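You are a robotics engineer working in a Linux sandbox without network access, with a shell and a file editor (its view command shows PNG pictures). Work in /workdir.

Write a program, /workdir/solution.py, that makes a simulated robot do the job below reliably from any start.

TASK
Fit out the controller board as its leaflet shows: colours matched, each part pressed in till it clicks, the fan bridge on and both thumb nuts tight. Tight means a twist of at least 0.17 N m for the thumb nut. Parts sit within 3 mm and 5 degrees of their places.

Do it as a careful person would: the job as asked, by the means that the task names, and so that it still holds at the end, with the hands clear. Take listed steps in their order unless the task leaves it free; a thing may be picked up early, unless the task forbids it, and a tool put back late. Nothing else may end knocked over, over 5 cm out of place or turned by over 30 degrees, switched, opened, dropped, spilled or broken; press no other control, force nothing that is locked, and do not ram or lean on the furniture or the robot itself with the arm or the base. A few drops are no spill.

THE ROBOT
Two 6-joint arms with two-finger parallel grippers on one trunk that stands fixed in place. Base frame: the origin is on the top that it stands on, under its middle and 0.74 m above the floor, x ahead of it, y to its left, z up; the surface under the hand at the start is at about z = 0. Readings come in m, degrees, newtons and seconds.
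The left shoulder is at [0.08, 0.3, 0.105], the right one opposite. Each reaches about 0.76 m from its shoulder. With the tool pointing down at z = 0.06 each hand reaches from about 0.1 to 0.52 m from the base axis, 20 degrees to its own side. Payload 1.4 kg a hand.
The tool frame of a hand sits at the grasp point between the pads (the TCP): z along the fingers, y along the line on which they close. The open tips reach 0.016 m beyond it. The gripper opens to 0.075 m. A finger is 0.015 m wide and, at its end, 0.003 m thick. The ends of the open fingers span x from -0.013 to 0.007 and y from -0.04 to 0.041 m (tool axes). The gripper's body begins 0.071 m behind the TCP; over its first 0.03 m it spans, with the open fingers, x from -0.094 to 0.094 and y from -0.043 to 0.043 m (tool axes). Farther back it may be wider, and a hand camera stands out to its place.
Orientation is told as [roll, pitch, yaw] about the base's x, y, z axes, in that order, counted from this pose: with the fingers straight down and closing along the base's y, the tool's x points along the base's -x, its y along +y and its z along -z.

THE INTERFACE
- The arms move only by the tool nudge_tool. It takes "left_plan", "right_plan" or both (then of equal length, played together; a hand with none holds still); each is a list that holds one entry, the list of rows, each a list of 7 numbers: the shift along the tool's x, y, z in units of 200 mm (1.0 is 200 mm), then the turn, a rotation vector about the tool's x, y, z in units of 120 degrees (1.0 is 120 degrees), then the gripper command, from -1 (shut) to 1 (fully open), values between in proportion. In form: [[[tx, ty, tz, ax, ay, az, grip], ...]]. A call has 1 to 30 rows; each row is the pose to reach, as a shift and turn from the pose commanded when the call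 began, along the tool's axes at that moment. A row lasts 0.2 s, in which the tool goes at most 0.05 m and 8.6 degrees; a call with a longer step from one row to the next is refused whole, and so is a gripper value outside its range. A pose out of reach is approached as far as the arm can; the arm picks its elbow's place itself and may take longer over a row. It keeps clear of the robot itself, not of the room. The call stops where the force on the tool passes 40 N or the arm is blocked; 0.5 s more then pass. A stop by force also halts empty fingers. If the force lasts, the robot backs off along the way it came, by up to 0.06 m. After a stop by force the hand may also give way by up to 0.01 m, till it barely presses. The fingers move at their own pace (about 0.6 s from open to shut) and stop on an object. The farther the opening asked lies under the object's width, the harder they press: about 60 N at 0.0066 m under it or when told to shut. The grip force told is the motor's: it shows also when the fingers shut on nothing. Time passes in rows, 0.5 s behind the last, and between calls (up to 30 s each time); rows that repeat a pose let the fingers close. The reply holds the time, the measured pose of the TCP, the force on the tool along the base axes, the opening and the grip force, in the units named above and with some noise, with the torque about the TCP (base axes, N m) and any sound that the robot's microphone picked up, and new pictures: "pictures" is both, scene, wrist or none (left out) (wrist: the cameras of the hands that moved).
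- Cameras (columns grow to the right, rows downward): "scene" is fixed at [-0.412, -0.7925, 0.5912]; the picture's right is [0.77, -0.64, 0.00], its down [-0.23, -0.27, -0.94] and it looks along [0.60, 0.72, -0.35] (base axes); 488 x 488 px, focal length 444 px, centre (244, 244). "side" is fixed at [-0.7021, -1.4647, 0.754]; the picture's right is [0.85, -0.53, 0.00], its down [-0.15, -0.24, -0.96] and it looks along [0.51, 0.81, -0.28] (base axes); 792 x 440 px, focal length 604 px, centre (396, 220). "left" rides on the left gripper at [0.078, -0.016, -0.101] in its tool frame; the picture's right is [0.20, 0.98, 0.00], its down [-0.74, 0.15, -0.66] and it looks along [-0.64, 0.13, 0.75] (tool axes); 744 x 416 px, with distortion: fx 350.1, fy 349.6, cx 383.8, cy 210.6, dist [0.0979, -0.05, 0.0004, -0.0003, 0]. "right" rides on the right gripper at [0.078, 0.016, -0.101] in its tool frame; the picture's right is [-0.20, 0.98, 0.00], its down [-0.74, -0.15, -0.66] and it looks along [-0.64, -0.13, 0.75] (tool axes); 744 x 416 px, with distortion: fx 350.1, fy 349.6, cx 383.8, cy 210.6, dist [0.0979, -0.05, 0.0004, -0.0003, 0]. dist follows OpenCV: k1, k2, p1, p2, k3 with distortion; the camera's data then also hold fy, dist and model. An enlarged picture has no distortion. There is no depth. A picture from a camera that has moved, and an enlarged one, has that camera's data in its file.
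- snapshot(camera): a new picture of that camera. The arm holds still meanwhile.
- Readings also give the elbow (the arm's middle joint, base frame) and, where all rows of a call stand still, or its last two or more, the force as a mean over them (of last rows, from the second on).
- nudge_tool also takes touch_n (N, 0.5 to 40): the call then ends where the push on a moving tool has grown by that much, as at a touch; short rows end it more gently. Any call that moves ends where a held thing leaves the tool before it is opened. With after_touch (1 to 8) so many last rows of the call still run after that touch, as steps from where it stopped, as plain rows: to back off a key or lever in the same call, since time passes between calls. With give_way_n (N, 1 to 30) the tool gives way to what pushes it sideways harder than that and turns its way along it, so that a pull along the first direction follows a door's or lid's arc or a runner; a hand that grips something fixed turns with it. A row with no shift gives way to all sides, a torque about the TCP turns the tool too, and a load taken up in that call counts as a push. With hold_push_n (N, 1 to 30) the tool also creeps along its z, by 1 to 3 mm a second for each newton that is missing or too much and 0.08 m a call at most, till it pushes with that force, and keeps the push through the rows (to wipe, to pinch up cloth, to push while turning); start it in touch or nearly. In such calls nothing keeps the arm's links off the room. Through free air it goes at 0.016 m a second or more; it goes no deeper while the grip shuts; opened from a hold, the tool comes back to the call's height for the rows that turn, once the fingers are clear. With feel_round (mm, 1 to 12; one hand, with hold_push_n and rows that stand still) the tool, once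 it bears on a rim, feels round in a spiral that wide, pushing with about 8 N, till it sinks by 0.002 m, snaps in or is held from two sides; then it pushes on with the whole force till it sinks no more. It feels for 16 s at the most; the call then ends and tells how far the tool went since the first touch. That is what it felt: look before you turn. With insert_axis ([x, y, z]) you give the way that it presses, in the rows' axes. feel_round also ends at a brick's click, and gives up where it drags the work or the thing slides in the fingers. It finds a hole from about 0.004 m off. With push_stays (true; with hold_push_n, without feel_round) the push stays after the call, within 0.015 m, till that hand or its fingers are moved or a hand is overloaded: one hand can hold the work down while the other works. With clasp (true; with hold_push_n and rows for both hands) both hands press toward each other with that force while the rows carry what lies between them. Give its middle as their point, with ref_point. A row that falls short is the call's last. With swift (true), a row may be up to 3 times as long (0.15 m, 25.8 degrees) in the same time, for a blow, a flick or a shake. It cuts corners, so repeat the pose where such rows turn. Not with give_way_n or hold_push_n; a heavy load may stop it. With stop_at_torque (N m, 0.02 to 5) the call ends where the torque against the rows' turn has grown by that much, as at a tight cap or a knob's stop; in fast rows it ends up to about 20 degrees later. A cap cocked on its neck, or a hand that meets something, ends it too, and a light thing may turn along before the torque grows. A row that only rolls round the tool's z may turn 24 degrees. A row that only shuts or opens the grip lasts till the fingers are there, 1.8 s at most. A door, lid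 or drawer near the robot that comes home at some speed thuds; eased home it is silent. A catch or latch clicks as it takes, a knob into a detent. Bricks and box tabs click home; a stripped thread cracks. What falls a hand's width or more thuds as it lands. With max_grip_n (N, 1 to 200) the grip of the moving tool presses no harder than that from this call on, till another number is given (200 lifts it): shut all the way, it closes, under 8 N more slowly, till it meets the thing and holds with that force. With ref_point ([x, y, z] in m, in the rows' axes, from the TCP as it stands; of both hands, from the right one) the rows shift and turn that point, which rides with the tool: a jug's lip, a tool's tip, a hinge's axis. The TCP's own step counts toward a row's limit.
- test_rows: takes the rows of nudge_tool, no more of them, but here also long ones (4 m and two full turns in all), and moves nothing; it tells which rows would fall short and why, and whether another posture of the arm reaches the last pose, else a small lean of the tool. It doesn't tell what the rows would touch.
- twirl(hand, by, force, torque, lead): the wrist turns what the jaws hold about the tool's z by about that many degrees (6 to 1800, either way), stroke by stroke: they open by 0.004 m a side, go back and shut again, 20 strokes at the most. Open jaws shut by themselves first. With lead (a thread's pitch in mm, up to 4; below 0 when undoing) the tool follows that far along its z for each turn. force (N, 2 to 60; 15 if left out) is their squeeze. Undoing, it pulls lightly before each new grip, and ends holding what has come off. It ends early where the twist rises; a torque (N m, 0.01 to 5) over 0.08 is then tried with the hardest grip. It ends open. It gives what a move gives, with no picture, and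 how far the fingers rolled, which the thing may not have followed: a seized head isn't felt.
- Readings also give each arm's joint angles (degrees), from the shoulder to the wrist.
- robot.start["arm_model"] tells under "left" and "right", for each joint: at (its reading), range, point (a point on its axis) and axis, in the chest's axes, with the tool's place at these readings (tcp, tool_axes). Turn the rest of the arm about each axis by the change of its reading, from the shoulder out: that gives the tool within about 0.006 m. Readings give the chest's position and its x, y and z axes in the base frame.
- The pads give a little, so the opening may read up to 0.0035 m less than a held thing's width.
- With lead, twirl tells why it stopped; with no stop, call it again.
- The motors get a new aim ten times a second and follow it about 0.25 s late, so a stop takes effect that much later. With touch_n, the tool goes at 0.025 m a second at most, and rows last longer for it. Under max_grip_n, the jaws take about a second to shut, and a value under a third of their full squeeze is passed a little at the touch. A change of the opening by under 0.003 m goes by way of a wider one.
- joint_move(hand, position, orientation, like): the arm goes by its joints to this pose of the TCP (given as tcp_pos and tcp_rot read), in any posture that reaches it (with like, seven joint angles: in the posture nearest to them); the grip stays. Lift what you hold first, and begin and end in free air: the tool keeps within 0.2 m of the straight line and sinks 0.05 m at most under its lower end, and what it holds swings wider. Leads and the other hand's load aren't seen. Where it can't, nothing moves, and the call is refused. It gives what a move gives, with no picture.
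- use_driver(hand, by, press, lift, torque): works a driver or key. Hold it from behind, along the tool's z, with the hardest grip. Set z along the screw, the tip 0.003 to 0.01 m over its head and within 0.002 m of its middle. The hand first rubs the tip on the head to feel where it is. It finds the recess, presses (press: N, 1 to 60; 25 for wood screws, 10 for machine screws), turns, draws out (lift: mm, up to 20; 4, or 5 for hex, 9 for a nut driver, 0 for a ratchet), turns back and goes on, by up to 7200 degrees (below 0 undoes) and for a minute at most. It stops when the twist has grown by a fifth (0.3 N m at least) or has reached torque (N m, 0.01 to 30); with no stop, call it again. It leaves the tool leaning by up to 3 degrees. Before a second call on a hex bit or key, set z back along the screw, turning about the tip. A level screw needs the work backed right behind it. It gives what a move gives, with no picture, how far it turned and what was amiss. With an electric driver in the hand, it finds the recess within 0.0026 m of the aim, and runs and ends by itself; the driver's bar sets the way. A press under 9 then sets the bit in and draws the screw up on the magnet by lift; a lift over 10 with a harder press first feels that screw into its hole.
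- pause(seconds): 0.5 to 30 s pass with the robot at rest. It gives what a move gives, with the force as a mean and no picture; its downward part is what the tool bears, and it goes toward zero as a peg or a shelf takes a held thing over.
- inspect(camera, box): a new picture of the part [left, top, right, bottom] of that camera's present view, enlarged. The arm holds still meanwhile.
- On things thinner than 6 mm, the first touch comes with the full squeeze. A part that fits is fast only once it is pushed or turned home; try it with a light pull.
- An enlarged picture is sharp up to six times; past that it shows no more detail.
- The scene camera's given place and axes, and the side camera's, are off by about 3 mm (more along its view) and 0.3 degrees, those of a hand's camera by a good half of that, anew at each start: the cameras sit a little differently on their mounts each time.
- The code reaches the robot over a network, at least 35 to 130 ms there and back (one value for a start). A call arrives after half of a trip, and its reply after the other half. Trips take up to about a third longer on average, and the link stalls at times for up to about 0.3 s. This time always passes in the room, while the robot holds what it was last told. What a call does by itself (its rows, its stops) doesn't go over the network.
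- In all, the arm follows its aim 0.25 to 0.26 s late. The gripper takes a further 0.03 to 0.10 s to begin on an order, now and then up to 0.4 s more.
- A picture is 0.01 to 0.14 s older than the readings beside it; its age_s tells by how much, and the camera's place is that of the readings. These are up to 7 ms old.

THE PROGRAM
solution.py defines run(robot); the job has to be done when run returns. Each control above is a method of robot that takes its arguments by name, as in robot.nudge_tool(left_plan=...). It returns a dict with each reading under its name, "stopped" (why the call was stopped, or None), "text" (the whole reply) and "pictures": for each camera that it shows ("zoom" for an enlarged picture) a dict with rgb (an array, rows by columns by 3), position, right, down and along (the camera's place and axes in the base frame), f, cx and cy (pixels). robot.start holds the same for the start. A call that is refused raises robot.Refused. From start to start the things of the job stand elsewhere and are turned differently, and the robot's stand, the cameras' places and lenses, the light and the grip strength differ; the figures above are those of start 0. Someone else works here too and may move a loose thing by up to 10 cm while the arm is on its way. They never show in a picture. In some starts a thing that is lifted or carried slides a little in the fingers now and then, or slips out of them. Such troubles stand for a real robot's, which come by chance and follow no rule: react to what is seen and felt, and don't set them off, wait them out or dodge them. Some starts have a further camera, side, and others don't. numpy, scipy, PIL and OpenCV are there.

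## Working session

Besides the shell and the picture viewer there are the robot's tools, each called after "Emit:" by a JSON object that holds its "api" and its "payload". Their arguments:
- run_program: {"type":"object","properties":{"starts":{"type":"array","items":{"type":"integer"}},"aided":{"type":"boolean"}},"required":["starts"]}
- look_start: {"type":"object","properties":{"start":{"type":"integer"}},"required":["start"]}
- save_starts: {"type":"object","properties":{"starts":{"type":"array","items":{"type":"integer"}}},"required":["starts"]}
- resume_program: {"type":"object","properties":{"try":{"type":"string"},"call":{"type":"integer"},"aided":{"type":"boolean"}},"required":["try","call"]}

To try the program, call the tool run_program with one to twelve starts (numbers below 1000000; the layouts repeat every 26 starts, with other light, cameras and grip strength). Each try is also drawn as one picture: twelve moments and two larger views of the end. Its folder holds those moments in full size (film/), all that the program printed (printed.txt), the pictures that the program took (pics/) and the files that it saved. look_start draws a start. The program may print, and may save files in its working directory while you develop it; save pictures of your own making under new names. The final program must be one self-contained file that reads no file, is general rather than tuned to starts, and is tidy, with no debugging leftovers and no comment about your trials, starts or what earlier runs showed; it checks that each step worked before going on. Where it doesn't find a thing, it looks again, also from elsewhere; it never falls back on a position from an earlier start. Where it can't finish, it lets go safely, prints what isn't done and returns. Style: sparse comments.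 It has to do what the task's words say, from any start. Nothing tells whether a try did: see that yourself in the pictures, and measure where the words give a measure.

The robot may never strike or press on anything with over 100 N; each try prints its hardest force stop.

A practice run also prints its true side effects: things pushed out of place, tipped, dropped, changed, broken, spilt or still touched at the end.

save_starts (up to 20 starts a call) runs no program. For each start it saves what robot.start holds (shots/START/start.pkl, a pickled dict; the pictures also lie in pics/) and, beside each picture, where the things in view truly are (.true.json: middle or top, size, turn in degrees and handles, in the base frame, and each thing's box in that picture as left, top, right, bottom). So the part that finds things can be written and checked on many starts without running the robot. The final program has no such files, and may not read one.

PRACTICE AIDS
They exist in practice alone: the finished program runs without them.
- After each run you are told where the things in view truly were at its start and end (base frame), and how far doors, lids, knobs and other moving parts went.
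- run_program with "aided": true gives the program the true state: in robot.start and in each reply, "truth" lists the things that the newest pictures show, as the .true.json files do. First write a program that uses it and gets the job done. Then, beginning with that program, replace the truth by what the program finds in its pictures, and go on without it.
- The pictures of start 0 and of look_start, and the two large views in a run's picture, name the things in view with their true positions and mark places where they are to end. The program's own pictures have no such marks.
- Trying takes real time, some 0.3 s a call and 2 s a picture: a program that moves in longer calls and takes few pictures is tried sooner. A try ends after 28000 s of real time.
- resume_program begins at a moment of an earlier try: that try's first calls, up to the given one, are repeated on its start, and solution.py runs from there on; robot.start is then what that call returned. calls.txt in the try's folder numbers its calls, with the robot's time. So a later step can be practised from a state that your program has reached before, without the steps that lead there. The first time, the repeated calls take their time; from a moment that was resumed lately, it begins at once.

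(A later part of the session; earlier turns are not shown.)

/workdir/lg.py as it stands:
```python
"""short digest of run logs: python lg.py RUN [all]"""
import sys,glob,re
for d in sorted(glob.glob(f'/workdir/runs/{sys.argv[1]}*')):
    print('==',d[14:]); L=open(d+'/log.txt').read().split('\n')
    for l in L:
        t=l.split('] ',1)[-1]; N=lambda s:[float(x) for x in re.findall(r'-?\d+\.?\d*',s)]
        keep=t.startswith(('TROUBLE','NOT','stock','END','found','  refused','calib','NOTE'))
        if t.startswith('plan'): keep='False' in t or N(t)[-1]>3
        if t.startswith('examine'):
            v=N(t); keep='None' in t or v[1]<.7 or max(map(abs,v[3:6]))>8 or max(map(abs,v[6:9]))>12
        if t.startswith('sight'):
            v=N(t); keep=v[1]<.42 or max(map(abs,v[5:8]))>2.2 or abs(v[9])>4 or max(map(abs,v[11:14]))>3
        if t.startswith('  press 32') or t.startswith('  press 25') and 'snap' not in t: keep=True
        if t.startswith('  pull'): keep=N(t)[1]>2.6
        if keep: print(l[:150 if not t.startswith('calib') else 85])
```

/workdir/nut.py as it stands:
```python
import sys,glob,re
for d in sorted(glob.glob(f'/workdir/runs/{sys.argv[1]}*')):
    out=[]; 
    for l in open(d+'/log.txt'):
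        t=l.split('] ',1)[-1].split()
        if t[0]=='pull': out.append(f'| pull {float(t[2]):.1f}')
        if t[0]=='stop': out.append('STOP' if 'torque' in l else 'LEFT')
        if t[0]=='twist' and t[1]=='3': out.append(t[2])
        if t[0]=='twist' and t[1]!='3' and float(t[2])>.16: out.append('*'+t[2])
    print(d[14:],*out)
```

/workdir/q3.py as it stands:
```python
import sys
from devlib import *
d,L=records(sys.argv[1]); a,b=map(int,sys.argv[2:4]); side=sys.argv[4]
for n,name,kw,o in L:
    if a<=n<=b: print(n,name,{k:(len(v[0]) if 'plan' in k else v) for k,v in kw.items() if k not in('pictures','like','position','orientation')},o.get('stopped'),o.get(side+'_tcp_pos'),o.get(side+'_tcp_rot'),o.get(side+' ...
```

View /workdir/runs/028_start78/film.png

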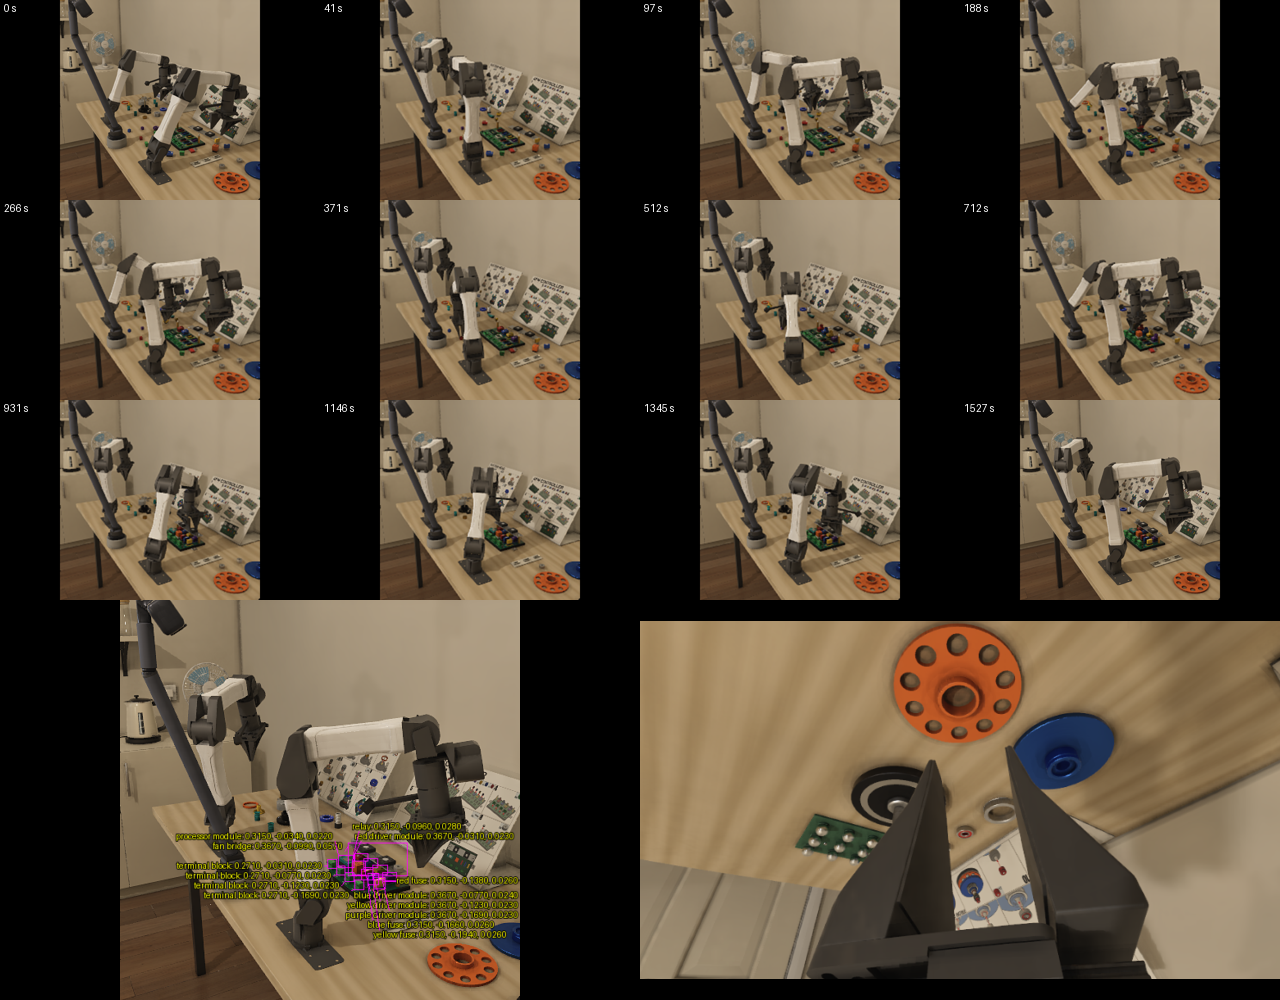

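```bash
cd /workdir && grep -B3 -A4 "met something" runs/028_start*/log.txt | cut -c10-170; python q3.py 028_start29 80 86 left | cut -c1-200;  python q3.py 028_start78 130 134 right | cut -c1-200; python q3.py 028_start78 399 404 right | cut -c1-200
```

```text
start29/log.txt-[78 133s 342] CHECKPOINT 0 call 78
start29/log.txt-[80 169s 353] plan red driver module left (0, 0, -1, -20, 0, 0) final True cost 2.7
start29/log.txt-[83 178s 358] examine 1 red driver module 0.96 0.84 [-0.6  1.2 -0.2  0.1  0.  -1.9]
start29/log.txt:[84 181s 360] TROUBLE red driver module Failed('the fingers met something')
start29/log.txt-[87 190s 363] plan red driver module right (0, 1, -1, -30, 0, 0) final True cost 3.0
start29/log.txt-[90 198s 368] examine 2 red driver module 0.97 0.92 [3.5 0.3 3.  0.3 0.  0.1]
start29/log.txt-[94 207s 375] picked [-1.3 -1.3 -2.8] gap 0.0317 w 0.033
start29/log.txt-[98 216s 383] sight 3 0.71 329 0.83 375 inhand [ 0.   0.7  0.5 -0.   0.1  0.3] host [-0.5  0.4  0.3  0.1  0.1  0.1]

start78/log.txt-[122 266s 438] sight 6 0.75 321 0.41 27 inhand [ 0.4  0.2 -0.5  0.1  0.3 -0.1] host [-1.7 -1.   0.3  0.   0.   0.1]
start78/log.txt-[127 276s 443] plan yellow driver module right (0, 1, -1, 10, 0, 0) final True cost 0.4
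start78/log.txt-[130 284s 447] examine 7 yellow driver module 0.94 0.91 [2.6 2.3 0.8 0.  0.  0. ]
start78/log.txt:[133 292s 450] TROUBLE yellow driver module Failed('the fingers met something')
start78/log.txt-[134 293s 451] plan yellow driver module right (0, 1, -1, 20, 0, 0) final True cost 1.3
start78/log.txt-[136 296s 453] examine 8 yellow driver module 0.94 0.9 [ 0.9 -1.1 -0.4  0.  -0.  -0.1]
start78/log.txt-[140 305s 458] picked [ 2.3  2.  -0.6] gap 0.0321 w 0.033
start78/log.txt-[144 316s 466] sight 9 0.85 392 0.89 571 inhand [ 1.2 -0.2 -1.5  0.1  1.3 -0.4] host [-0.1 -0.5  1.7 -0.1  0.  -0. ]

start78/log.txt-[398 890s 828] CHECKPOINT 17 call 398
start78/log.txt-[398 890s 829] plan fan bridge right (0, 1, 1, 0, 0, 0) final True cost 0.1
start78/log.txt-[400 896s 833] examine 51 fan bridge 0.96 0.95 [ 0.9  1.   0.2  0.  -0.   0.4]
start78/log.txt:[403 904s 839] TROUBLE fan bridge Failed('the fingers met something')
start78/log.txt-[404 906s 840] plan fan bridge right (1, 1, -1, 0, 0, 0) final True cost 0.1
start78/log.txt-[406 908s 842] examine 52 fan bridge 0.96 0.95 [ 0.1 -1.2 -0.1  0.   0.  -0.1]
start78/log.txt-[408 913s 844] picked [-0.5  0.9 -0.9] gap 0.0392 w 0.0397
start78/log.txt-[412 925s 852] sight 53 0.9 386 0.76 1055 inhand [-0.6  0.3 -0.8  0.2  0.4 -0.1] host [ 0.6 -0.   0.9 -0.1 -0.2 -0.1]
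80 nudge_tool {'right_plan': 6} None [0.2338, 0.4459, 0.2232] [-0.2, -15.1, 39.8] 0.0201 0.0 [0.6, 1.2, 0.4] [0.0, 0.02, -0.01] []
81 nudge_tool {'left_plan': 16} None [0.4585, 0.3036, 0.1686] [-1.9, -15.9, -35.1] 0.0331 0.0 [-3.5, -0.2, -0.8] [0.05, 0.08, 0.06] []
82 nudge_tool {'left_plan': 21} None [0.5035, 0.0473, 0.0593] [0.2, -21.7, -92.5] 0.0331 0.1 [-4.0, 1.9, -2.6] [0.02, -0.01, 0.03] []
83 inspect {'camera': 'left', 'box': [257, 39, 515, 183]} None None None None None None None []
84 nudge_tool {'left_plan': 12} None [0.5012, 0.048, 0.0254] [-0.7, -21.4, -93.8] 0.0331 0.1 [5.8, -2.0, 0.7] [-0.02, 0.0, -0.01] []
85 nudge_tool {'left_plan': 4} None [0.5015, 0.0486, 0.067] [0.0, -21.6, -94.1] 0.0331 0.1 [-6.9, 3.8, -1.2] [-0.04, -0.05, -0.01] []
86 nudge_tool {'left_plan': 16} None [0.416, 0.3638, 0.1946] [-1.7, -14.8, -18.0] 0.0331 0.1 [1.4, -0.6, 0.1] [0.05, -0.04, -0.04] []
130 inspect {'camera': 'right', 'box': [259, 72, 511, 213]} None None None None None None None []
131 nudge_tool {'right_plan': 12} None [0.3518, 0.1199, 0.0285] [2.0, 10.8, -54.9] 0.043 0.2 [2.5, 3.2, 0.4] [-0.02, 0.01, 0.01] []
132 nudge_tool {'right_plan': 8} None [0.3513, 0.1202, 0.0289] [2.0, 11.0, -55.0] 0.043 0.0 [1.9, 1.6, -0.5] [0.01, -0.03, -0.02] []
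133 nudge_tool {'right_plan': 8} None [0.3518, 0.1195, 0.0369] [2.8, 11.0, -54.8] 0.043 0.0 [2.0, 1.0, 0.1] [-0.02, 0.0, 0.0] []
134 nudge_tool {'right_plan': 4} None [0.3519, 0.1198, 0.0789] [3.5, 11.1, -54.6] 0.043 0.0 [-5.3, -5.1, -1.3] [-0.01, -0.05, 0.01] []
399 nudge_tool {'right_plan': 24} None [0.4715, -0.0427, 0.0477] [1.7, 0.6, -77.9] 0.0498 0.1 [3.9, 2.2, 0.0] [0.0, 0.0, 0.01] []
400 snapshot {'camera': 'right'} None None None None None None None []
401 nudge_tool {'right_plan': 12} None [0.4738, -0.04, 0.0254] [2.1, 0.9, -77.3] 0.0498 0.0 [7.5, 3.4, 1.0] [0.0, 0.02, 0.03] []
402 nudge_tool {'right_plan': 8} None [0.4703, -0.0426, 0.0222] [1.2, 0.6, -77.4] 0.0498 0.0 [-3.3, -1.2, -1.1] [-0.03, -0.01, 0.02] []
403 nudge_tool {'right_plan': 8} None [0.4705, -0.0435, 0.019] [1.3, 0.6, -77.5] 0.0498 0.1 [1.9, 0.9, -0.8] [-0.02, -0.06, -0.01] []
404 nudge_tool {'right_plan': 4} None [0.4699, -0.0434, 0.0527] [1.1, 0.5, -77.5] 0.0498 0.0 [-6.2, -3.0, -1.9] [0.01, -0.04, 0.02] []
```

Emit:
{"api": "run_program", "payload": {"starts": [36,37,38,39,67,42]}}

```text
start 36: the program ran to its end; ended at 1516 s after 629 calls; force stops 0; side effects: none; picture: runs/029_start36/film.png
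truly, at the start (base frame, m): fan bridge middle [0.424, -0.088, 0.007], turned -87.0 degrees; red driver module middle [0.399, 0.181, 0.011], turned -18.0 degrees; red heat sink middle [0.439, 0.069, 0.009], turned 150.0 degrees; blue driver module middle [0.247, 0.128, 0.011], turned -117.0 degrees; blue heat sink middle [0.379, 0.1, 0.009], turned -27.0 degrees; yellow driver module middle [0.452, 0.169, 0.011], turned -39.0 degrees; yellow heat sink middle [0.315, 0.099, 0.009], turned 106.0 degrees; purple driver module middle [0.214, -0.184, 0.011], turned -124.0 degrees; purple heat sink middle [0.159, 0.088, 0.009], turned -119.0 degrees; terminal block middle [0.17, -0.031, 0.011], turned -164.0 degrees; terminal block middle [0.174, -0.104, 0.011], turned 165.0 degrees; terminal block middle [0.38, -0.41, 0.011], turned -116.0 degrees; terminal block middle [0.266, -0.268, 0.011], turned -122.0 degrees; processor module middle [0.501, -0.062, 0.01], turned -87.0 degrees; relay middle [0.468, -0.232, 0.016], turned -106.0 degrees; red fuse middle [0.512, -0.342, 0.015], turned 67.0 degrees
truly, at the end (base frame, m): fan bridge middle [0.367, -0.101, 0.057], turned -90.0 degrees; red driver module middle [0.367, -0.031, 0.023], turned -89.0 degrees; red heat sink middle [0.372, -0.031, 0.039], turned 90.0 degrees; blue driver module middle [0.367, -0.077, 0.023], turned -90.0 degrees; blue heat sink middle [0.372, -0.077, 0.039], turned 91.0 degrees; yellow driver module middle [0.367, -0.123, 0.023], turned -90.0 degrees; yellow heat sink middle [0.372, -0.123, 0.039], turned 90.0 degrees; purple driver module middle [0.367, -0.169, 0.023], turned -90.0 degrees; terminal block middle [0.271, -0.031, 0.023], turned -89.0 degrees; terminal block middle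 [0.271, -0.077, 0.023], turned -90.0 degrees; terminal block middle [0.271, -0.169, 0.023], turned -90.0 degrees; terminal block middle [0.271, -0.123, 0.023], turned -90.0 degrees; processor module middle [0.315, -0.034, 0.022], turned -90.0 degrees; relay middle [0.315, -0.096, 0.028], turned -90.0 degrees; red fuse middle [0.315, -0.138, 0.026], turned -90.0 degrees; blue fuse middle [0.315, -0.166, 0.026], turned -90.0 degrees

start 37: the program ran to its end; ended at 1748 s after 718 calls; force stops 0; side effects: none; picture: runs/029_start37/film.png
truly, at the start (base frame, m): fan bridge middle [0.453, 0.075, 0.007], turned -86.0 degrees; red driver module middle [0.426, 0.4, 0.011], turned -109.0 degrees; blue driver module middle [0.334, 0.339, 0.011], turned -25.0 degrees; blue heat sink middle [0.361, 0.405, 0.009], turned -173.0 degrees; yellow driver module middle [0.454, 0.307, 0.011], turned -108.0 degrees; yellow heat sink middle [0.236, 0.003, 0.009], turned 172.0 degrees; purple driver module middle [0.155, 0.07, 0.011], turned 164.0 degrees; purple heat sink middle [0.391, 0.261, 0.009], turned 50.0 degrees; terminal block middle [0.106, -0.063, 0.011], turned -17.0 degrees; terminal block middle [0.486, -0.068, 0.011], turned -92.0 degrees; terminal block middle [0.285, -0.069, 0.011], turned -174.0 degrees; terminal block middle [0.244, -0.059, 0.011], turned 180.0 degrees; processor module middle [0.236, 0.274, 0.01], turned -89.0 degrees; relay middle [0.481, -0.131, 0.016], turned 59.0 degrees; red fuse middle [0.36, -0.069, 0.015], turned -47.0 degrees; blue fuse middle [0.415, -0.096, 0.015], turned -117.0 degrees
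truly, at the end (base frame, m): fan bridge middle [0.367, 0.1, 0.057], turned -90.0 degrees; red driver module middle [0.367, 0.169, 0.023], turned -90.0 degrees; blue driver module middle [0.367, 0.123, 0.023], turned -90.0 degrees; blue heat sink middle [0.372, 0.123, 0.039], turned 90.0 degrees; yellow driver module middle [0.367, 0.077, 0.023], turned -90.0 degrees; yellow heat sink middle [0.372, 0.077, 0.039], turned 90.0 degrees; purple driver module middle [0.367, 0.031, 0.023], turned -90.0 degrees; purple heat sink middle [0.372, 0.031, 0.039], turned 90.0 degrees; terminal block middle [0.271, 0.123, 0.023], turned -90.0 degrees; terminal block middle [0.271, 0.031, 0.023], turned -90.0 degrees; terminal block middle [0.271, 0.077, 0.023], turned -90.0 degrees; terminal block middle [0.271, 0.169, 0.023], turned -90.0 degrees; processor module middle [0.315, 0.166, 0.022], turned -90.0 degrees; relay middle [0.315, 0.104, 0.028], turned -89.0 degrees; red fuse middle [0.315, 0.062, 0.026], turned -90.0 degrees; blue fuse middle [0.315, 0.034, 0.026], turned -90.0 degrees

start 38: the program ran to its end; ended at 1572 s after 699 calls; force stops 0; side effects: none; picture: runs/029_start38/film.png
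truly, at the start (base frame, m): fan bridge middle [0.464, -0.044, 0.007], turned -89.0 degrees; red driver module middle [0.304, 0.073, 0.011], turned -178.0 degrees; red heat sink middle [0.402, 0.196, 0.009], turned -113.0 degrees; blue driver module middle [0.217, -0.013, 0.011], turned -32.0 degrees; blue heat sink middle [0.232, 0.067, 0.009], turned 81.0 degrees; yellow driver module middle [0.451, 0.116, 0.011], turned 116.0 degrees; yellow heat sink middle [0.124, -0.061, 0.009], turned 30.0 degrees; purple driver module middle [0.404, 0.042, 0.011], turned 147.0 degrees; purple heat sink middle [0.514, -0.08, 0.009], turned -170.0 degrees; terminal block middle [0.271, -0.248, 0.011], turned 131.0 degrees; terminal block middle [0.226, -0.117, 0.011], turned 65.0 degrees; terminal block middle [0.481, -0.273, 0.011], turned 117.0 degrees; terminal block middle [0.362, -0.422, 0.011], turned 35.0 degrees; processor module middle [0.513, -0.015, 0.01], turned -90.0 degrees; relay middle [0.199, -0.171, 0.016], turned 111.0 degrees; red fuse middle [0.159, -0.313, 0.015], turned 38.0 degrees
truly, at the end (base frame, m): fan bridge middle [0.366, -0.1, 0.057], turned -90.0 degrees; red driver module middle [0.367, -0.031, 0.023], turned -90.0 degrees; red heat sink middle [0.372, -0.031, 0.039], turned 90.0 degrees; blue driver module middle [0.367, -0.077, 0.023], turned -90.0 degrees; blue heat sink middle [0.372, -0.077, 0.039], turned 90.0 degrees; yellow driver module middle [0.367, -0.123, 0.023], turned -90.0 degrees; yellow heat sink middle [0.372, -0.123, 0.039], turned -90.0 degrees; purple driver module middle [0.367, -0.169, 0.023], turned -90.0 degrees; purple heat sink middle [0.372, -0.169, 0.039], turned -90.0 degrees; terminal block middle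 [0.271, -0.077, 0.023], turned -90.0 degrees; terminal block middle [0.271, -0.031, 0.023], turned -90.0 degrees; terminal block middle [0.271, -0.123, 0.023], turned -90.0 degrees; terminal block middle [0.271, -0.169, 0.023], turned -90.0 degrees; processor module middle [0.315, -0.034, 0.022], turned -90.0 degrees; relay middle [0.315, -0.096, 0.028], turned -91.0 degrees; red fuse middle [0.315, -0.138, 0.026], turned 90.0 degrees

start 39: the program ran to its end; ended at 1402 s after 565 calls; force stops 0; side effects: none; picture: runs/029_start39/film.png
truly, at the start (base frame, m): fan bridge middle [0.461, 0.232, 0.007], turned 88.0 degrees; red heat sink middle [0.332, 0.499, 0.009], turned -108.0 degrees; blue driver module middle [0.225, 0.116, 0.011], turned 80.0 degrees; blue heat sink middle [0.432, 0.407, 0.009], turned 60.0 degrees; yellow driver module middle [0.371, 0.378, 0.011], turned 2.0 degrees; yellow heat sink middle [0.303, 0.383, 0.009], turned -4.0 degrees; purple driver module middle [0.458, 0.502, 0.011], turned 73.0 degrees; purple heat sink middle [0.229, 0.345, 0.009], turned -178.0 degrees; terminal block middle [0.414, 0.041, 0.011], turned 76.0 degrees; terminal block middle [0.413, 0.267, 0.011], turned -122.0 degrees; terminal block middle [0.221, 0.032, 0.011], turned 146.0 degrees; terminal block middle [0.481, -0.124, 0.011], turned 104.0 degrees; processor module middle [0.39, 0.456, 0.01], turned -9.0 degrees; relay middle [0.424, -0.026, 0.016], turned -56.0 degrees; red fuse middle [0.331, 0.019, 0.015], turned -154.0 degrees; blue fuse middle [0.123, -0.104, 0.015], turned 139.0 degrees
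truly, at the end (base frame, m): fan bridge middle [0.366, 0.2, 0.057], turned -90.0 degrees; blue driver module middle [0.367, 0.223, 0.023], turned -90.0 degrees; yellow driver module middle [0.367, 0.177, 0.023], turned -90.0 degrees; yellow heat sink middle [0.372, 0.177, 0.039], turned 90.0 degrees; purple driver module middle [0.367, 0.131, 0.023], turned -90.0 degrees; purple heat sink middle [0.372, 0.131, 0.039], turned 90.0 degrees; terminal block middle [0.271, 0.223, 0.023], turned -90.0 degrees; terminal block middle [0.271, 0.269, 0.023], turned -90.0 degrees; terminal block middle [0.271, 0.177, 0.023], turned -91.0 degrees; terminal block middle [0.271, 0.131, 0.023], turned -90.0 degrees; processor module middle [0.315, 0.266, 0.022], turned -90.0 degrees; relay middle [0.315, 0.204, 0.028], turned -90.0 degrees; red fuse middle [0.315, 0.162, 0.026], turned 89.0 degrees; blue fuse middle [0.315, 0.134, 0.026], turned -90.0 degrees; yellow fuse middle [0.315, 0.106, 0.026], turned -90.0 degrees; thumb nut middle [0.367, 0.098, 0.06], turned -77.0 degrees

start 67: the program ran to its end; ended at 1374 s after 558 calls; force stops 0; side effects: none; picture: runs/029_start67/film.png
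truly, at the start (base frame, m): fan bridge middle [0.447, 0.134, 0.007], turned -92.0 degrees; red driver module middle [0.257, 0.369, 0.011], turned -11.0 degrees; red heat sink middle [0.269, 0.26, 0.009], turned 60.0 degrees; blue driver module middle [0.228, 0.045, 0.011], turned -166.0 degrees; blue heat sink middle [0.398, 0.372, 0.009], turned -87.0 degrees; yellow driver module middle [0.178, 0.354, 0.011], turned -60.0 degrees; yellow heat sink middle [0.231, 0.182, 0.009], turned -35.0 degrees; purple driver module middle [0.467, 0.354, 0.011], turned 42.0 degrees; purple heat sink middle [0.341, 0.318, 0.009], turned 154.0 degrees; terminal block middle [0.265, -0.067, 0.011], turned -166.0 degrees; terminal block middle [0.501, 0.147, 0.011], turned 85.0 degrees; terminal block middle [0.193, -0.036, 0.011], turned 54.0 degrees; terminal block middle [0.397, -0.08, 0.011], turned -30.0 degrees; processor module middle [0.365, 0.231, 0.011], turned -163.0 degrees; relay middle [0.385, 0.321, 0.016], turned -105.0 degrees; red fuse middle [0.102, 0.001, 0.015], turned 103.0 degrees
truly, at the end (base frame, m): fan bridge middle [0.367, 0.1, 0.057], turned -90.0 degrees; red driver module middle [0.367, 0.169, 0.023], turned -90.0 degrees; blue driver module middle [0.367, 0.123, 0.023], turned -90.0 degrees; yellow driver module middle [0.367, 0.077, 0.023], turned -90.0 degrees; purple driver module middle [0.367, 0.031, 0.023], turned -90.0 degrees; terminal block middle [0.271, 0.077, 0.023], turned -90.0 degrees; terminal block middle [0.271, 0.169, 0.023], turned -90.0 degrees; terminal block middle [0.271, 0.123, 0.023], turned -90.0 degrees; terminal block middle [0.271, 0.031, 0.023], turned -90.0 degrees; processor module middle [0.315, 0.166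, 0.022], turned -90.0 degrees; relay middle [0.315, 0.104, 0.028], turned -90.0 degrees; red fuse middle [0.315, 0.062, 0.026], turned 90.0 degrees; blue fuse middle [0.315, 0.034, 0.026], turned 90.0 degrees; thumb nut middle [0.367, 0.202, 0.06], turned -100.0 degrees; thumb nut middle [0.367, -0.002, 0.06], turned -61.0 degrees; brass nut middle [0.278, 0.455, 0.007], turned -90.0 degrees

start 42: the program ran to its end; ended at 1384 s after 549 calls; force stops 0; side effects: none; picture: runs/029_start42/film.png
truly, at the start (base frame, m): fan bridge middle [0.446, 0.309, 0.007], turned -88.0 degrees; red driver module middle [0.365, 0.487, 0.011], turned 174.0 degrees; red heat sink middle [0.491, 0.517, 0.009], turned -39.0 degrees; blue driver module middle [0.166, 0.273, 0.011], turned 117.0 degrees; blue heat sink middle [0.5, 0.632, 0.009], turned -1.0 degrees; yellow heat sink middle [0.186, 0.335, 0.009], turned -11.0 degrees; purple driver module middle [0.281, 0.492, 0.011], turned -102.0 degrees; terminal block middle [0.145, 0.224, 0.011], turned 111.0 degrees; terminal block middle [0.5, 0.129, 0.011], turned 111.0 degrees; terminal block middle [0.483, 0.044, 0.011], turned -64.0 degrees; terminal block middle [0.073, 0.022, 0.011], turned -9.0 degrees; processor module middle [0.44, 0.477, 0.01], turned 127.0 degrees; relay middle [0.502, 0.245, 0.016], turned -150.0 degrees; red fuse middle [0.274, 0.126, 0.015], turned 60.0 degrees; blue fuse middle [0.363, -0.002, 0.015], turned 42.0 degrees; yellow fuse middle [0.33, 0.129, 0.015], turned 67.0 degrees
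truly, at the end (base frame, m): fan bridge middle [0.366, 0.301, 0.057], turned 90.0 degrees; red driver module middle [0.367, 0.369, 0.023], turned -90.0 degrees; red heat sink middle [0.372, 0.369, 0.039], turned 90.0 degrees; blue driver module middle [0.367, 0.323, 0.023], turned -90.0 degrees; blue heat sink middle [0.372, 0.323, 0.039], turned 90.0 degrees; yellow driver module middle [0.367, 0.277, 0.023], turned -90.0 degrees; yellow heat sink middle [0.372, 0.277, 0.039], turned -90.0 degrees; purple driver module middle [0.367, 0.231, 0.023], turned -90.0 degrees; terminal block middle [0.271, 0.369, 0.023], turned -90.0 degrees; terminal block middle [0.271, 0.323, 0.023], turned -90.0 degrees; terminal block middle [0.271, 0.277, 0.023], turned -90.0 degrees; terminal block middle [0.271, 0.231, 0.023], turned -90.0 degrees; processor module middle [0.315, 0.366, 0.022], turned -90.0 degrees; relay middle [0.315, 0.304, 0.028], turned -90.0 degrees; red fuse middle [0.315, 0.262, 0.026], turned 90.0 degrees; blue fuse middle [0.315, 0.234, 0.026], turned -91.0 degrees
```

```bash
cd /workdir; python lg.py 029 | grep -v "refused\|calib" | cut -c1-150 | head -90; python nut.py 029; cat runs/029*/printed.txt
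```

```text
== 029_start36
[78 131s 327] stock [('red driver module', 0.8, 1.0), ('fan bridge', 0.49, 1.0)] 20
[145 329s 443] examine 9 red heat sink None
[147 336s 447] found again [443.3 153.4   8.5] 0.978 1.0
[147 336s 447] TROUBLE red heat sink Failed('it is not where it was')
[247 576s 603] examine 25 terminal block 1.03 0.93 [   0.7    2.1   -0.8    0.     0.  -179.4]
[262 614s 630] examine 28 relay 1.02 0.92 [  2.6   0.5  -1.1  -0.   -0.1 -89.4]
[283 661s 665] sight 32 0.79 323 0.89 1272 inhand [-0.2 -0.2 -2.3  0.  -1.6  0.2] host [ 0.1 -0.1  1.  -0.1 -0.3 -0. ]
[347 801s 756] plan thumb nut right (0, 0, 1, 0, 0, 0) final True cost 3.2
[629 1516s 1255] END 20 fitted 415 MB 146 cpu s
== 029_start37
[78 130s 322] stock [('thumb nut', 0.58, 1.0)] 20
[123 273s 411] examine 7 purple driver module None
[125 279s 415] found again [89.6 10.6 10.9] 0.9646 1.0
[125 279s 415] TROUBLE purple driver module Failed('it is not where it was')
[129 284s 419] plan purple driver module right (0, 1, -1, 30, 0, 0) final False cost 4.6
[175 396s 498] examine 15 blue heat sink 0.95 0.88 [-1.7 -0.9  0.   0.   0.  65.3]
[217 496s 568] examine 22 terminal block 1.04 0.95 [  1.6   0.7  -0.1   0.    0.1 179.3]
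[248 571s 614] examine 27 terminal block 1.05 0.96 [ -0.4   0.3  -0.4  -0.   -0.  179.8]
[254 591s 625] TROUBLE terminal block Failed('the fingers met something')
[260 607s 634] examine 29 terminal block 1.03 0.93 [   1.9    0.5   -0.3   -0.    -0.1 -179.7]
[291 678s 684] examine 34 relay 1.01 0.9 [-0.8  1.  -0.2 -0.1  0.  90.9]
[292 678s 686] plan relay right (0, 0, 1, -10, 0, 0) final False cost 3.2
[396 928s 842] plan thumb nut right (0, 0, 1, 0, 0, 0) final False cost 3.9
[505 1235s 1083] plan thumb nut right (0, 1, -1, 0, 0, 0) final True cost 3.4
[718 1748s 1452] END 20 fitted 394 MB 140 cpu s
== 029_start38
[77 125s 332] stock [('fan bridge', 0.82, 1.0), ('thumb nut', 0.58, 1.0), ('yellow fuse', 0.56, 1.0)] 20
[104 217s 387] plan yellow driver module left (0, 0, 1, 0, 0, 0) final False cost 4.0
[274 610s 666] plan processor module left (0, 1, 1, -30, 0, 0) final True cost 5.3
[277 620s 673] plan processor module left (0, 0, -1, -30, 0, 0) final True cost 4.6
[354 785s 785] plan thumb nut right (0, 0, 1, 0, 0, 0) final True cost 4.8
[699 1572s 1352] END 20 fitted 391 MB 142 cpu s
== 029_start39
[78 133s 333] stock [('thumb nut', 0.57, 1.0), ('blue fuse', 0.5, 1.0)] 20
[136 302s 443] examine 9 red heat sink 0.98 0.82 [-0.8  3.1  0.   0.  -0.  74.5]
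[138 309s 448] examine 10 red heat sink None
[140 313s 452] found again [375.  497.1   8.5] 0.9958 1.0
[140 313s 452] TROUBLE red heat sink Failed('it is not where it was')
[222 497s 591] examine 24 terminal block 1.03 0.95 [  1.2  -1.5  -0.3   0.    0.1 179.3]
[254 578s 640] examine 29 relay 1.04 0.95 [  3.8  -1.3   0.5  -0.1  -0.  179.5]
[347 787s 787] plan thumb nut right (0, 0, 1, 30, 0, 0) final False cost 4.6
[455 1094s 1021] plan thumb nut right (0, 0, 1, 0, 0, 0) final False cost 3.7
[565 1402s 1247] END 20 fitted 388 MB 145 cpu s
== 029_start42
[75 132s 298] stock [('terminal block', 0.6, 1.0)] 20
[195 437s 504] plan terminal block left (0, 1, -1, 30, 0, 0) final True cost 3.3
[226 514s 555] examine 22 terminal block 0.98 0.82 [   2.6   -4.     0.6    0.    -0.1 -178.8]
[246 561s 582] plan terminal block right (0, 1, 1, 30, 0, 0) final False cost 3.8
[279 632s 628] examine 30 relay 0.99 0.94 [  2.8   1.5   0.3  -0.   -0.  -88.7]
[549 1384s 1170] END 20 fitted 396 MB 125 cpu s
== 029_start67
[78 132s 321] stock [('processor module', 0.61, 0.98)] 20
[148 322s 446] examine 11 blue heat sink 1.05 0.95 [ 0.1  0.9 -0.1  0.  -0.  16.2]
[558 1374s 1210] END 20 fitted 424 MB 133 cpu s
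029_start36 | pull 1.4 STOP 0.23 0.33 0.29 0.39 0.45 | pull 1.1 STOP 0.25 0.31 0.31 0.3
029_start37 | pull 0.6 STOP 0.34 0.36 0.39 | pull 1.3 *0.28 0.25 0.21 0.19 0.18 0.16 STOP 0.45
029_start38 | pull 1.1 STOP 0.18 0.27 0.32 0.4 | pull 0.9 STOP 0.31 0.35 0.37
029_start39 | pull 0.8 STOP 0.31 0.31 0.38 | pull 0.7 STOP 0.22 0.36 0.37 0.43
029_start42 | pull 0.6 STOP 0.29 0.36 0.41 | pull 0.3 STOP 0.23 0.4
029_start67 | pull 1.0 STOP 0.33 0.39 | pull 1.4 STOP 0.19 0.28 0.39 0.39 0.35
```

```bash
cd /workdir && mkdir -p old && cp -r src old/src_0445 && ls && wc -l src/* && cat build.py && cat opt.py && cat dev.py
```

```text
__pycache__
an1.py
build.py
cal1.py
cal2.py
cal3.py
dev.py
devlib.py
dv.py
e1.py
e2.py
e3.py
e4.py
edit.py
ex.py
fb2.py
fb3.py
fb4.py
ffing.py
fitboard.py
fitter.py
fp2.py
fparts.py
lg.py
log.txt
m.py
mont.py
nut.py
off.py
old
opt.py
pics
q1.py
q2.py
q3.py
rp.py
runs
shots
solution.py
src
st.py
start0
sv.py
sv2.py
svq.py
t1.py
t10.py
t11.py
t12.py
t13.py
t14.py
t15.py
t16.py
t17.py
t18.py
t19.py
t2.py
t20.py
t21.py
t22.py
t23.py
t24.py
t25.py
t26.py
t27.py
t28.py
t29.py
t3.py
t30.py
t4.py
t5.py
t6.py
t7.py
t8.py
t9.py
truth.py
v
x1.py
x2.py
x3.py
x4.py
  234 src/a_geo.py
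  123 src/b_models.py
  189 src/c_track.py
   72 src/d_kin.py
  169 src/e_arm.py
  212 src/f_find.py
   59 src/g_calib.py
   70 src/h_map.py
  274 src/i_plan.py
  206 src/j_look.py
  344 src/k_job.py
 1952 total
import glob,sys
args=sys.argv[1:]; final=args[:1]==['final']
s=''.join(open(f).read() for f in sorted(glob.glob('/workdir/src/*.py')))
if final: s=''.join(l for l in s.splitlines(True) if not l.rstrip().endswith('#dev'))
else: s+=''.join('\n\n'+open('/workdir/'+f).read() for f in args)
open('/workdir/solution.py','w').write(s); print(s.count('\n'),'lines')
ONLY=None
import sys,pickle,time,os
sys.path.insert(0,'/workdir')
from dv import draw
from devlib import Recorder
LOG=None; ROBOT=[None]; NP=[0]; T0=time.time()
def dev(*a):
    global LOG
    if LOG is None: LOG=open('log.txt','w')
    np.set_printoptions(precision=1,suppress=True,linewidth=200)
    r=ROBOT[0]; print(f'[{r.n} {r.t:.0f}s {time.time()-T0:.0f}]' if r else '',*[np.round(x,4) if isinstance(x,float) else tuple(x) if isinstance(x,Key) else x for x in a],file=LOG,flush=True)
def dev_show(view,fits,tag):
    NP[0]+=1; cv2.imwrite(f'fit{NP[0]:03d}_{tag}.jpg',draw(view,fits,1.3)); return NP[0]
def dev_calibration(job):
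    C=job.calibration
    e=np.array([step_between(C.board,sh.camera()@r)/POSE_UNITS for sh,(r,w) in C.sightings.items()])
    dev('calib',[C.count(a) for a in job.arms],'rms',np.sqrt((e**2).mean(0)).round(2).tolist(),'stand',(C.values*C.doubt)[3:6]/[MM,DEG,DEG],[a.offsets/DEG for a in job.arms],[a.hand[:3,3]/MM for a in job.arms],[a.mount_error/MM for a in job.arms],C.board[:2,3].round(4).tolist(),round(yaw_of(C.board)/DEG,1))
def dev_examine(shot,part,match,others):
    v=shot.view(); pic=dict(shot.picture); pic['rgb']=cv2.imencode('.png',pic['rgb'])[1]
    pickle.dump(dict(i=NP[0]+1,n=ROBOT[0].n,kind=part.kind.name,former=part.pose,found=match and match.pose,board=others[3][1],fitted=FITTED[:],picture=pic,camera=shot.camera(),tool=shot.tool(),gains=shot.arm.gains,gap=shot.gap,width=shot.gap,side=shot.arm.side),open('examines.pkl','ab'))
    if not match: return dev('examine',dev_show(v,[],'ex'),part.kind.name,None)
    F=Fit([v],part.kind.shape,match.pose,[1e-5]*6,others,spans=(.7,))
    P=min(match.pose@part.kind.turns,key=lambda pose:np.linalg.norm(step_between(part.pose,pose)[3:]))
    dev('examine',dev_show(v,[F],'ex'),part.kind.name,round(float(match.merit),2),round(F.quality,2),step_between(part.pose,P)/POSE_UNITS)
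def dev_sight(job,shot,view,tool,held,fit,host):
    h=job.hold; pic=dict(shot.picture); pic['rgb']=cv2.imencode('.png',pic['rgb'])[1]
    pickle.dump(dict(i=NP[0]+1,n=ROBOT[0].n,kind=h.part.kind.name,held=held,fit=inv(tool)@fit.pose,host=host.pose,width=h.width,board=job.board,fitted=FITTED[:],picture=pic,camera=shot.camera(),tool=tool,gains=shot.arm.gains,gap=shot.gap,side=shot.arm.side),open('sights.pkl','ab'))
    dev('sight',dev_show(view,[fit,host],'si'),round(fit.quality,2),fit.count,round(host.quality,2),host.count,'inhand',step_between(held,inv(tool)@fit.pose)/POSE_UNITS,'host',step_between(job.board,host.pose)/POSE_UNITS)
def dev_seated(job,seat,turn):
    hold=job.hold; arm=hold.arm
    if seat.kind in (BRIDGE,NUT): return
    held=hold.pose; arm.play([arm.pushing(arm.joints,-2*Z)]*2)
    b=job.sight(); true=inv(arm.pose)@b@seat.pose@turn
    dev('SEATED',seat.kind.name,arm.side,round(hold.width*1e3),'true-held(tool)',step_between(held,true)/POSE_UNITS,'true-now',step_between(hold.pose,true)/POSE_UNITS)
def checkpoint(job,i):
    C=job.calibration; name=lambda a:a.side
    d=dict(i=i,n=ROBOT[0].n,clutter=np.float16(job.clutter),working=job.working and job.working.side,first=C.first,values=C.values,
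        parts=[(p.kind.name,p.pose,p.merit,False) for p in job.parts],fitted=FITTED[:],
        arms=[dict(gains=a.gains,mount_error=a.mount_error,opening=a.opening,aim=a.aim,adrift=a.adrift,reply={k:v for k,v in a.reply.items() if k!='pictures'},shot=(dict(a.first_shot.picture),a.first_shot.mount)) for a in job.arms])
    for a in d['arms']: a['shot'][0]['rgb']=None
    pickle.dump(d,open(f'ck{i:02d}.pkl','wb')); dev('CHECKPOINT',i,'call',ROBOT[0].n)
FITTED=[]
_mark=Job.mark_fitted
SEATS=PART_SEATS+TOP_SEATS
def _mark2(s,part,seat,turn): FITTED.append((part.kind.name,seat.pose@turn)); _mark(s,part,seat,turn)
Job.mark_fitted=_mark2
def restore(robot,f):
    d=pickle.load(open(f,'rb')); K={k.name:k for k in KINDS}; robot.n=d['n']
    pics={}
    for side,a in zip(('left','right'),d['arms']): pics[side]=dict(a['shot'][0],rgb=np.zeros((416,744,3),np.uint8))
    robot.start=dict(d['arms'][0]['reply'],pictures=pics); job=Job(robot)
    for arm,a in zip(job.arms,d['arms']):
        arm.read(a['reply']); arm.gains,arm.mount_error,arm.opening,arm.aim=a['gains'],a['mount_error'],a['opening'],a['aim']; arm.first_shot.mount=a['shot'][1]; arm.adrift=a.get('adrift',False)
        if d['working']==arm.side: job.working=arm
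    job.calibration=C=Calibration(job.arms,d['first']); C.values=d['values']; C._adopt(C.values); job.clutter=np.float32(d['clutter'])
    job.parts=[Part(Match(K[n],P,None,0,m)) for n,P,m,f in d['parts'] if not f]; job.filled=[s for s in SEATS if any(np.allclose(P[:3,3],s.pose[:3,3]) for n,P in d['fitted'])]
    FITTED[:]=d['fitted']
    job.assembly=Shape(BOARD.shape.pieces+[piece.placed(P) for n,P in FITTED for piece in K[n].shape.pieces],2.0)
    return job,d['i']
RESUME=None; ONLY=None
dev_checkpoint=checkpoint; whole_run=run
def run(robot):
    ROBOT[0]=robot=Recorder(robot); seats=SEATS
    if ONLY is None and not RESUME:
        whole_run(robot); return dev('END',len(FITTED),'fitted',__import__('resource').getrusage(0).ru_maxrss//1024,'MB',round(time.process_time()),'cpu s')
    if RESUME: job,i0=restore(robot,'/workdir/runs/'+RESUME)
    else: job=Job(robot); job.prepare(); i0=0
    for i in (range(i0,len(seats)) if ONLY is None else ONLY):
        checkpoint(job,i)
        why=job.fill(seats[i])
        if why: print('Not done:',seats[i].kind.name,why); dev('NOT FITTED',why)
    checkpoint(job,(ONLY[-1] if ONLY else len(seats)-1)+1)
    job.park(); dev('END',__import__('resource').getrusage(0).ru_maxrss//1024,'MB',round(time.process_time()),'cpu s')
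```

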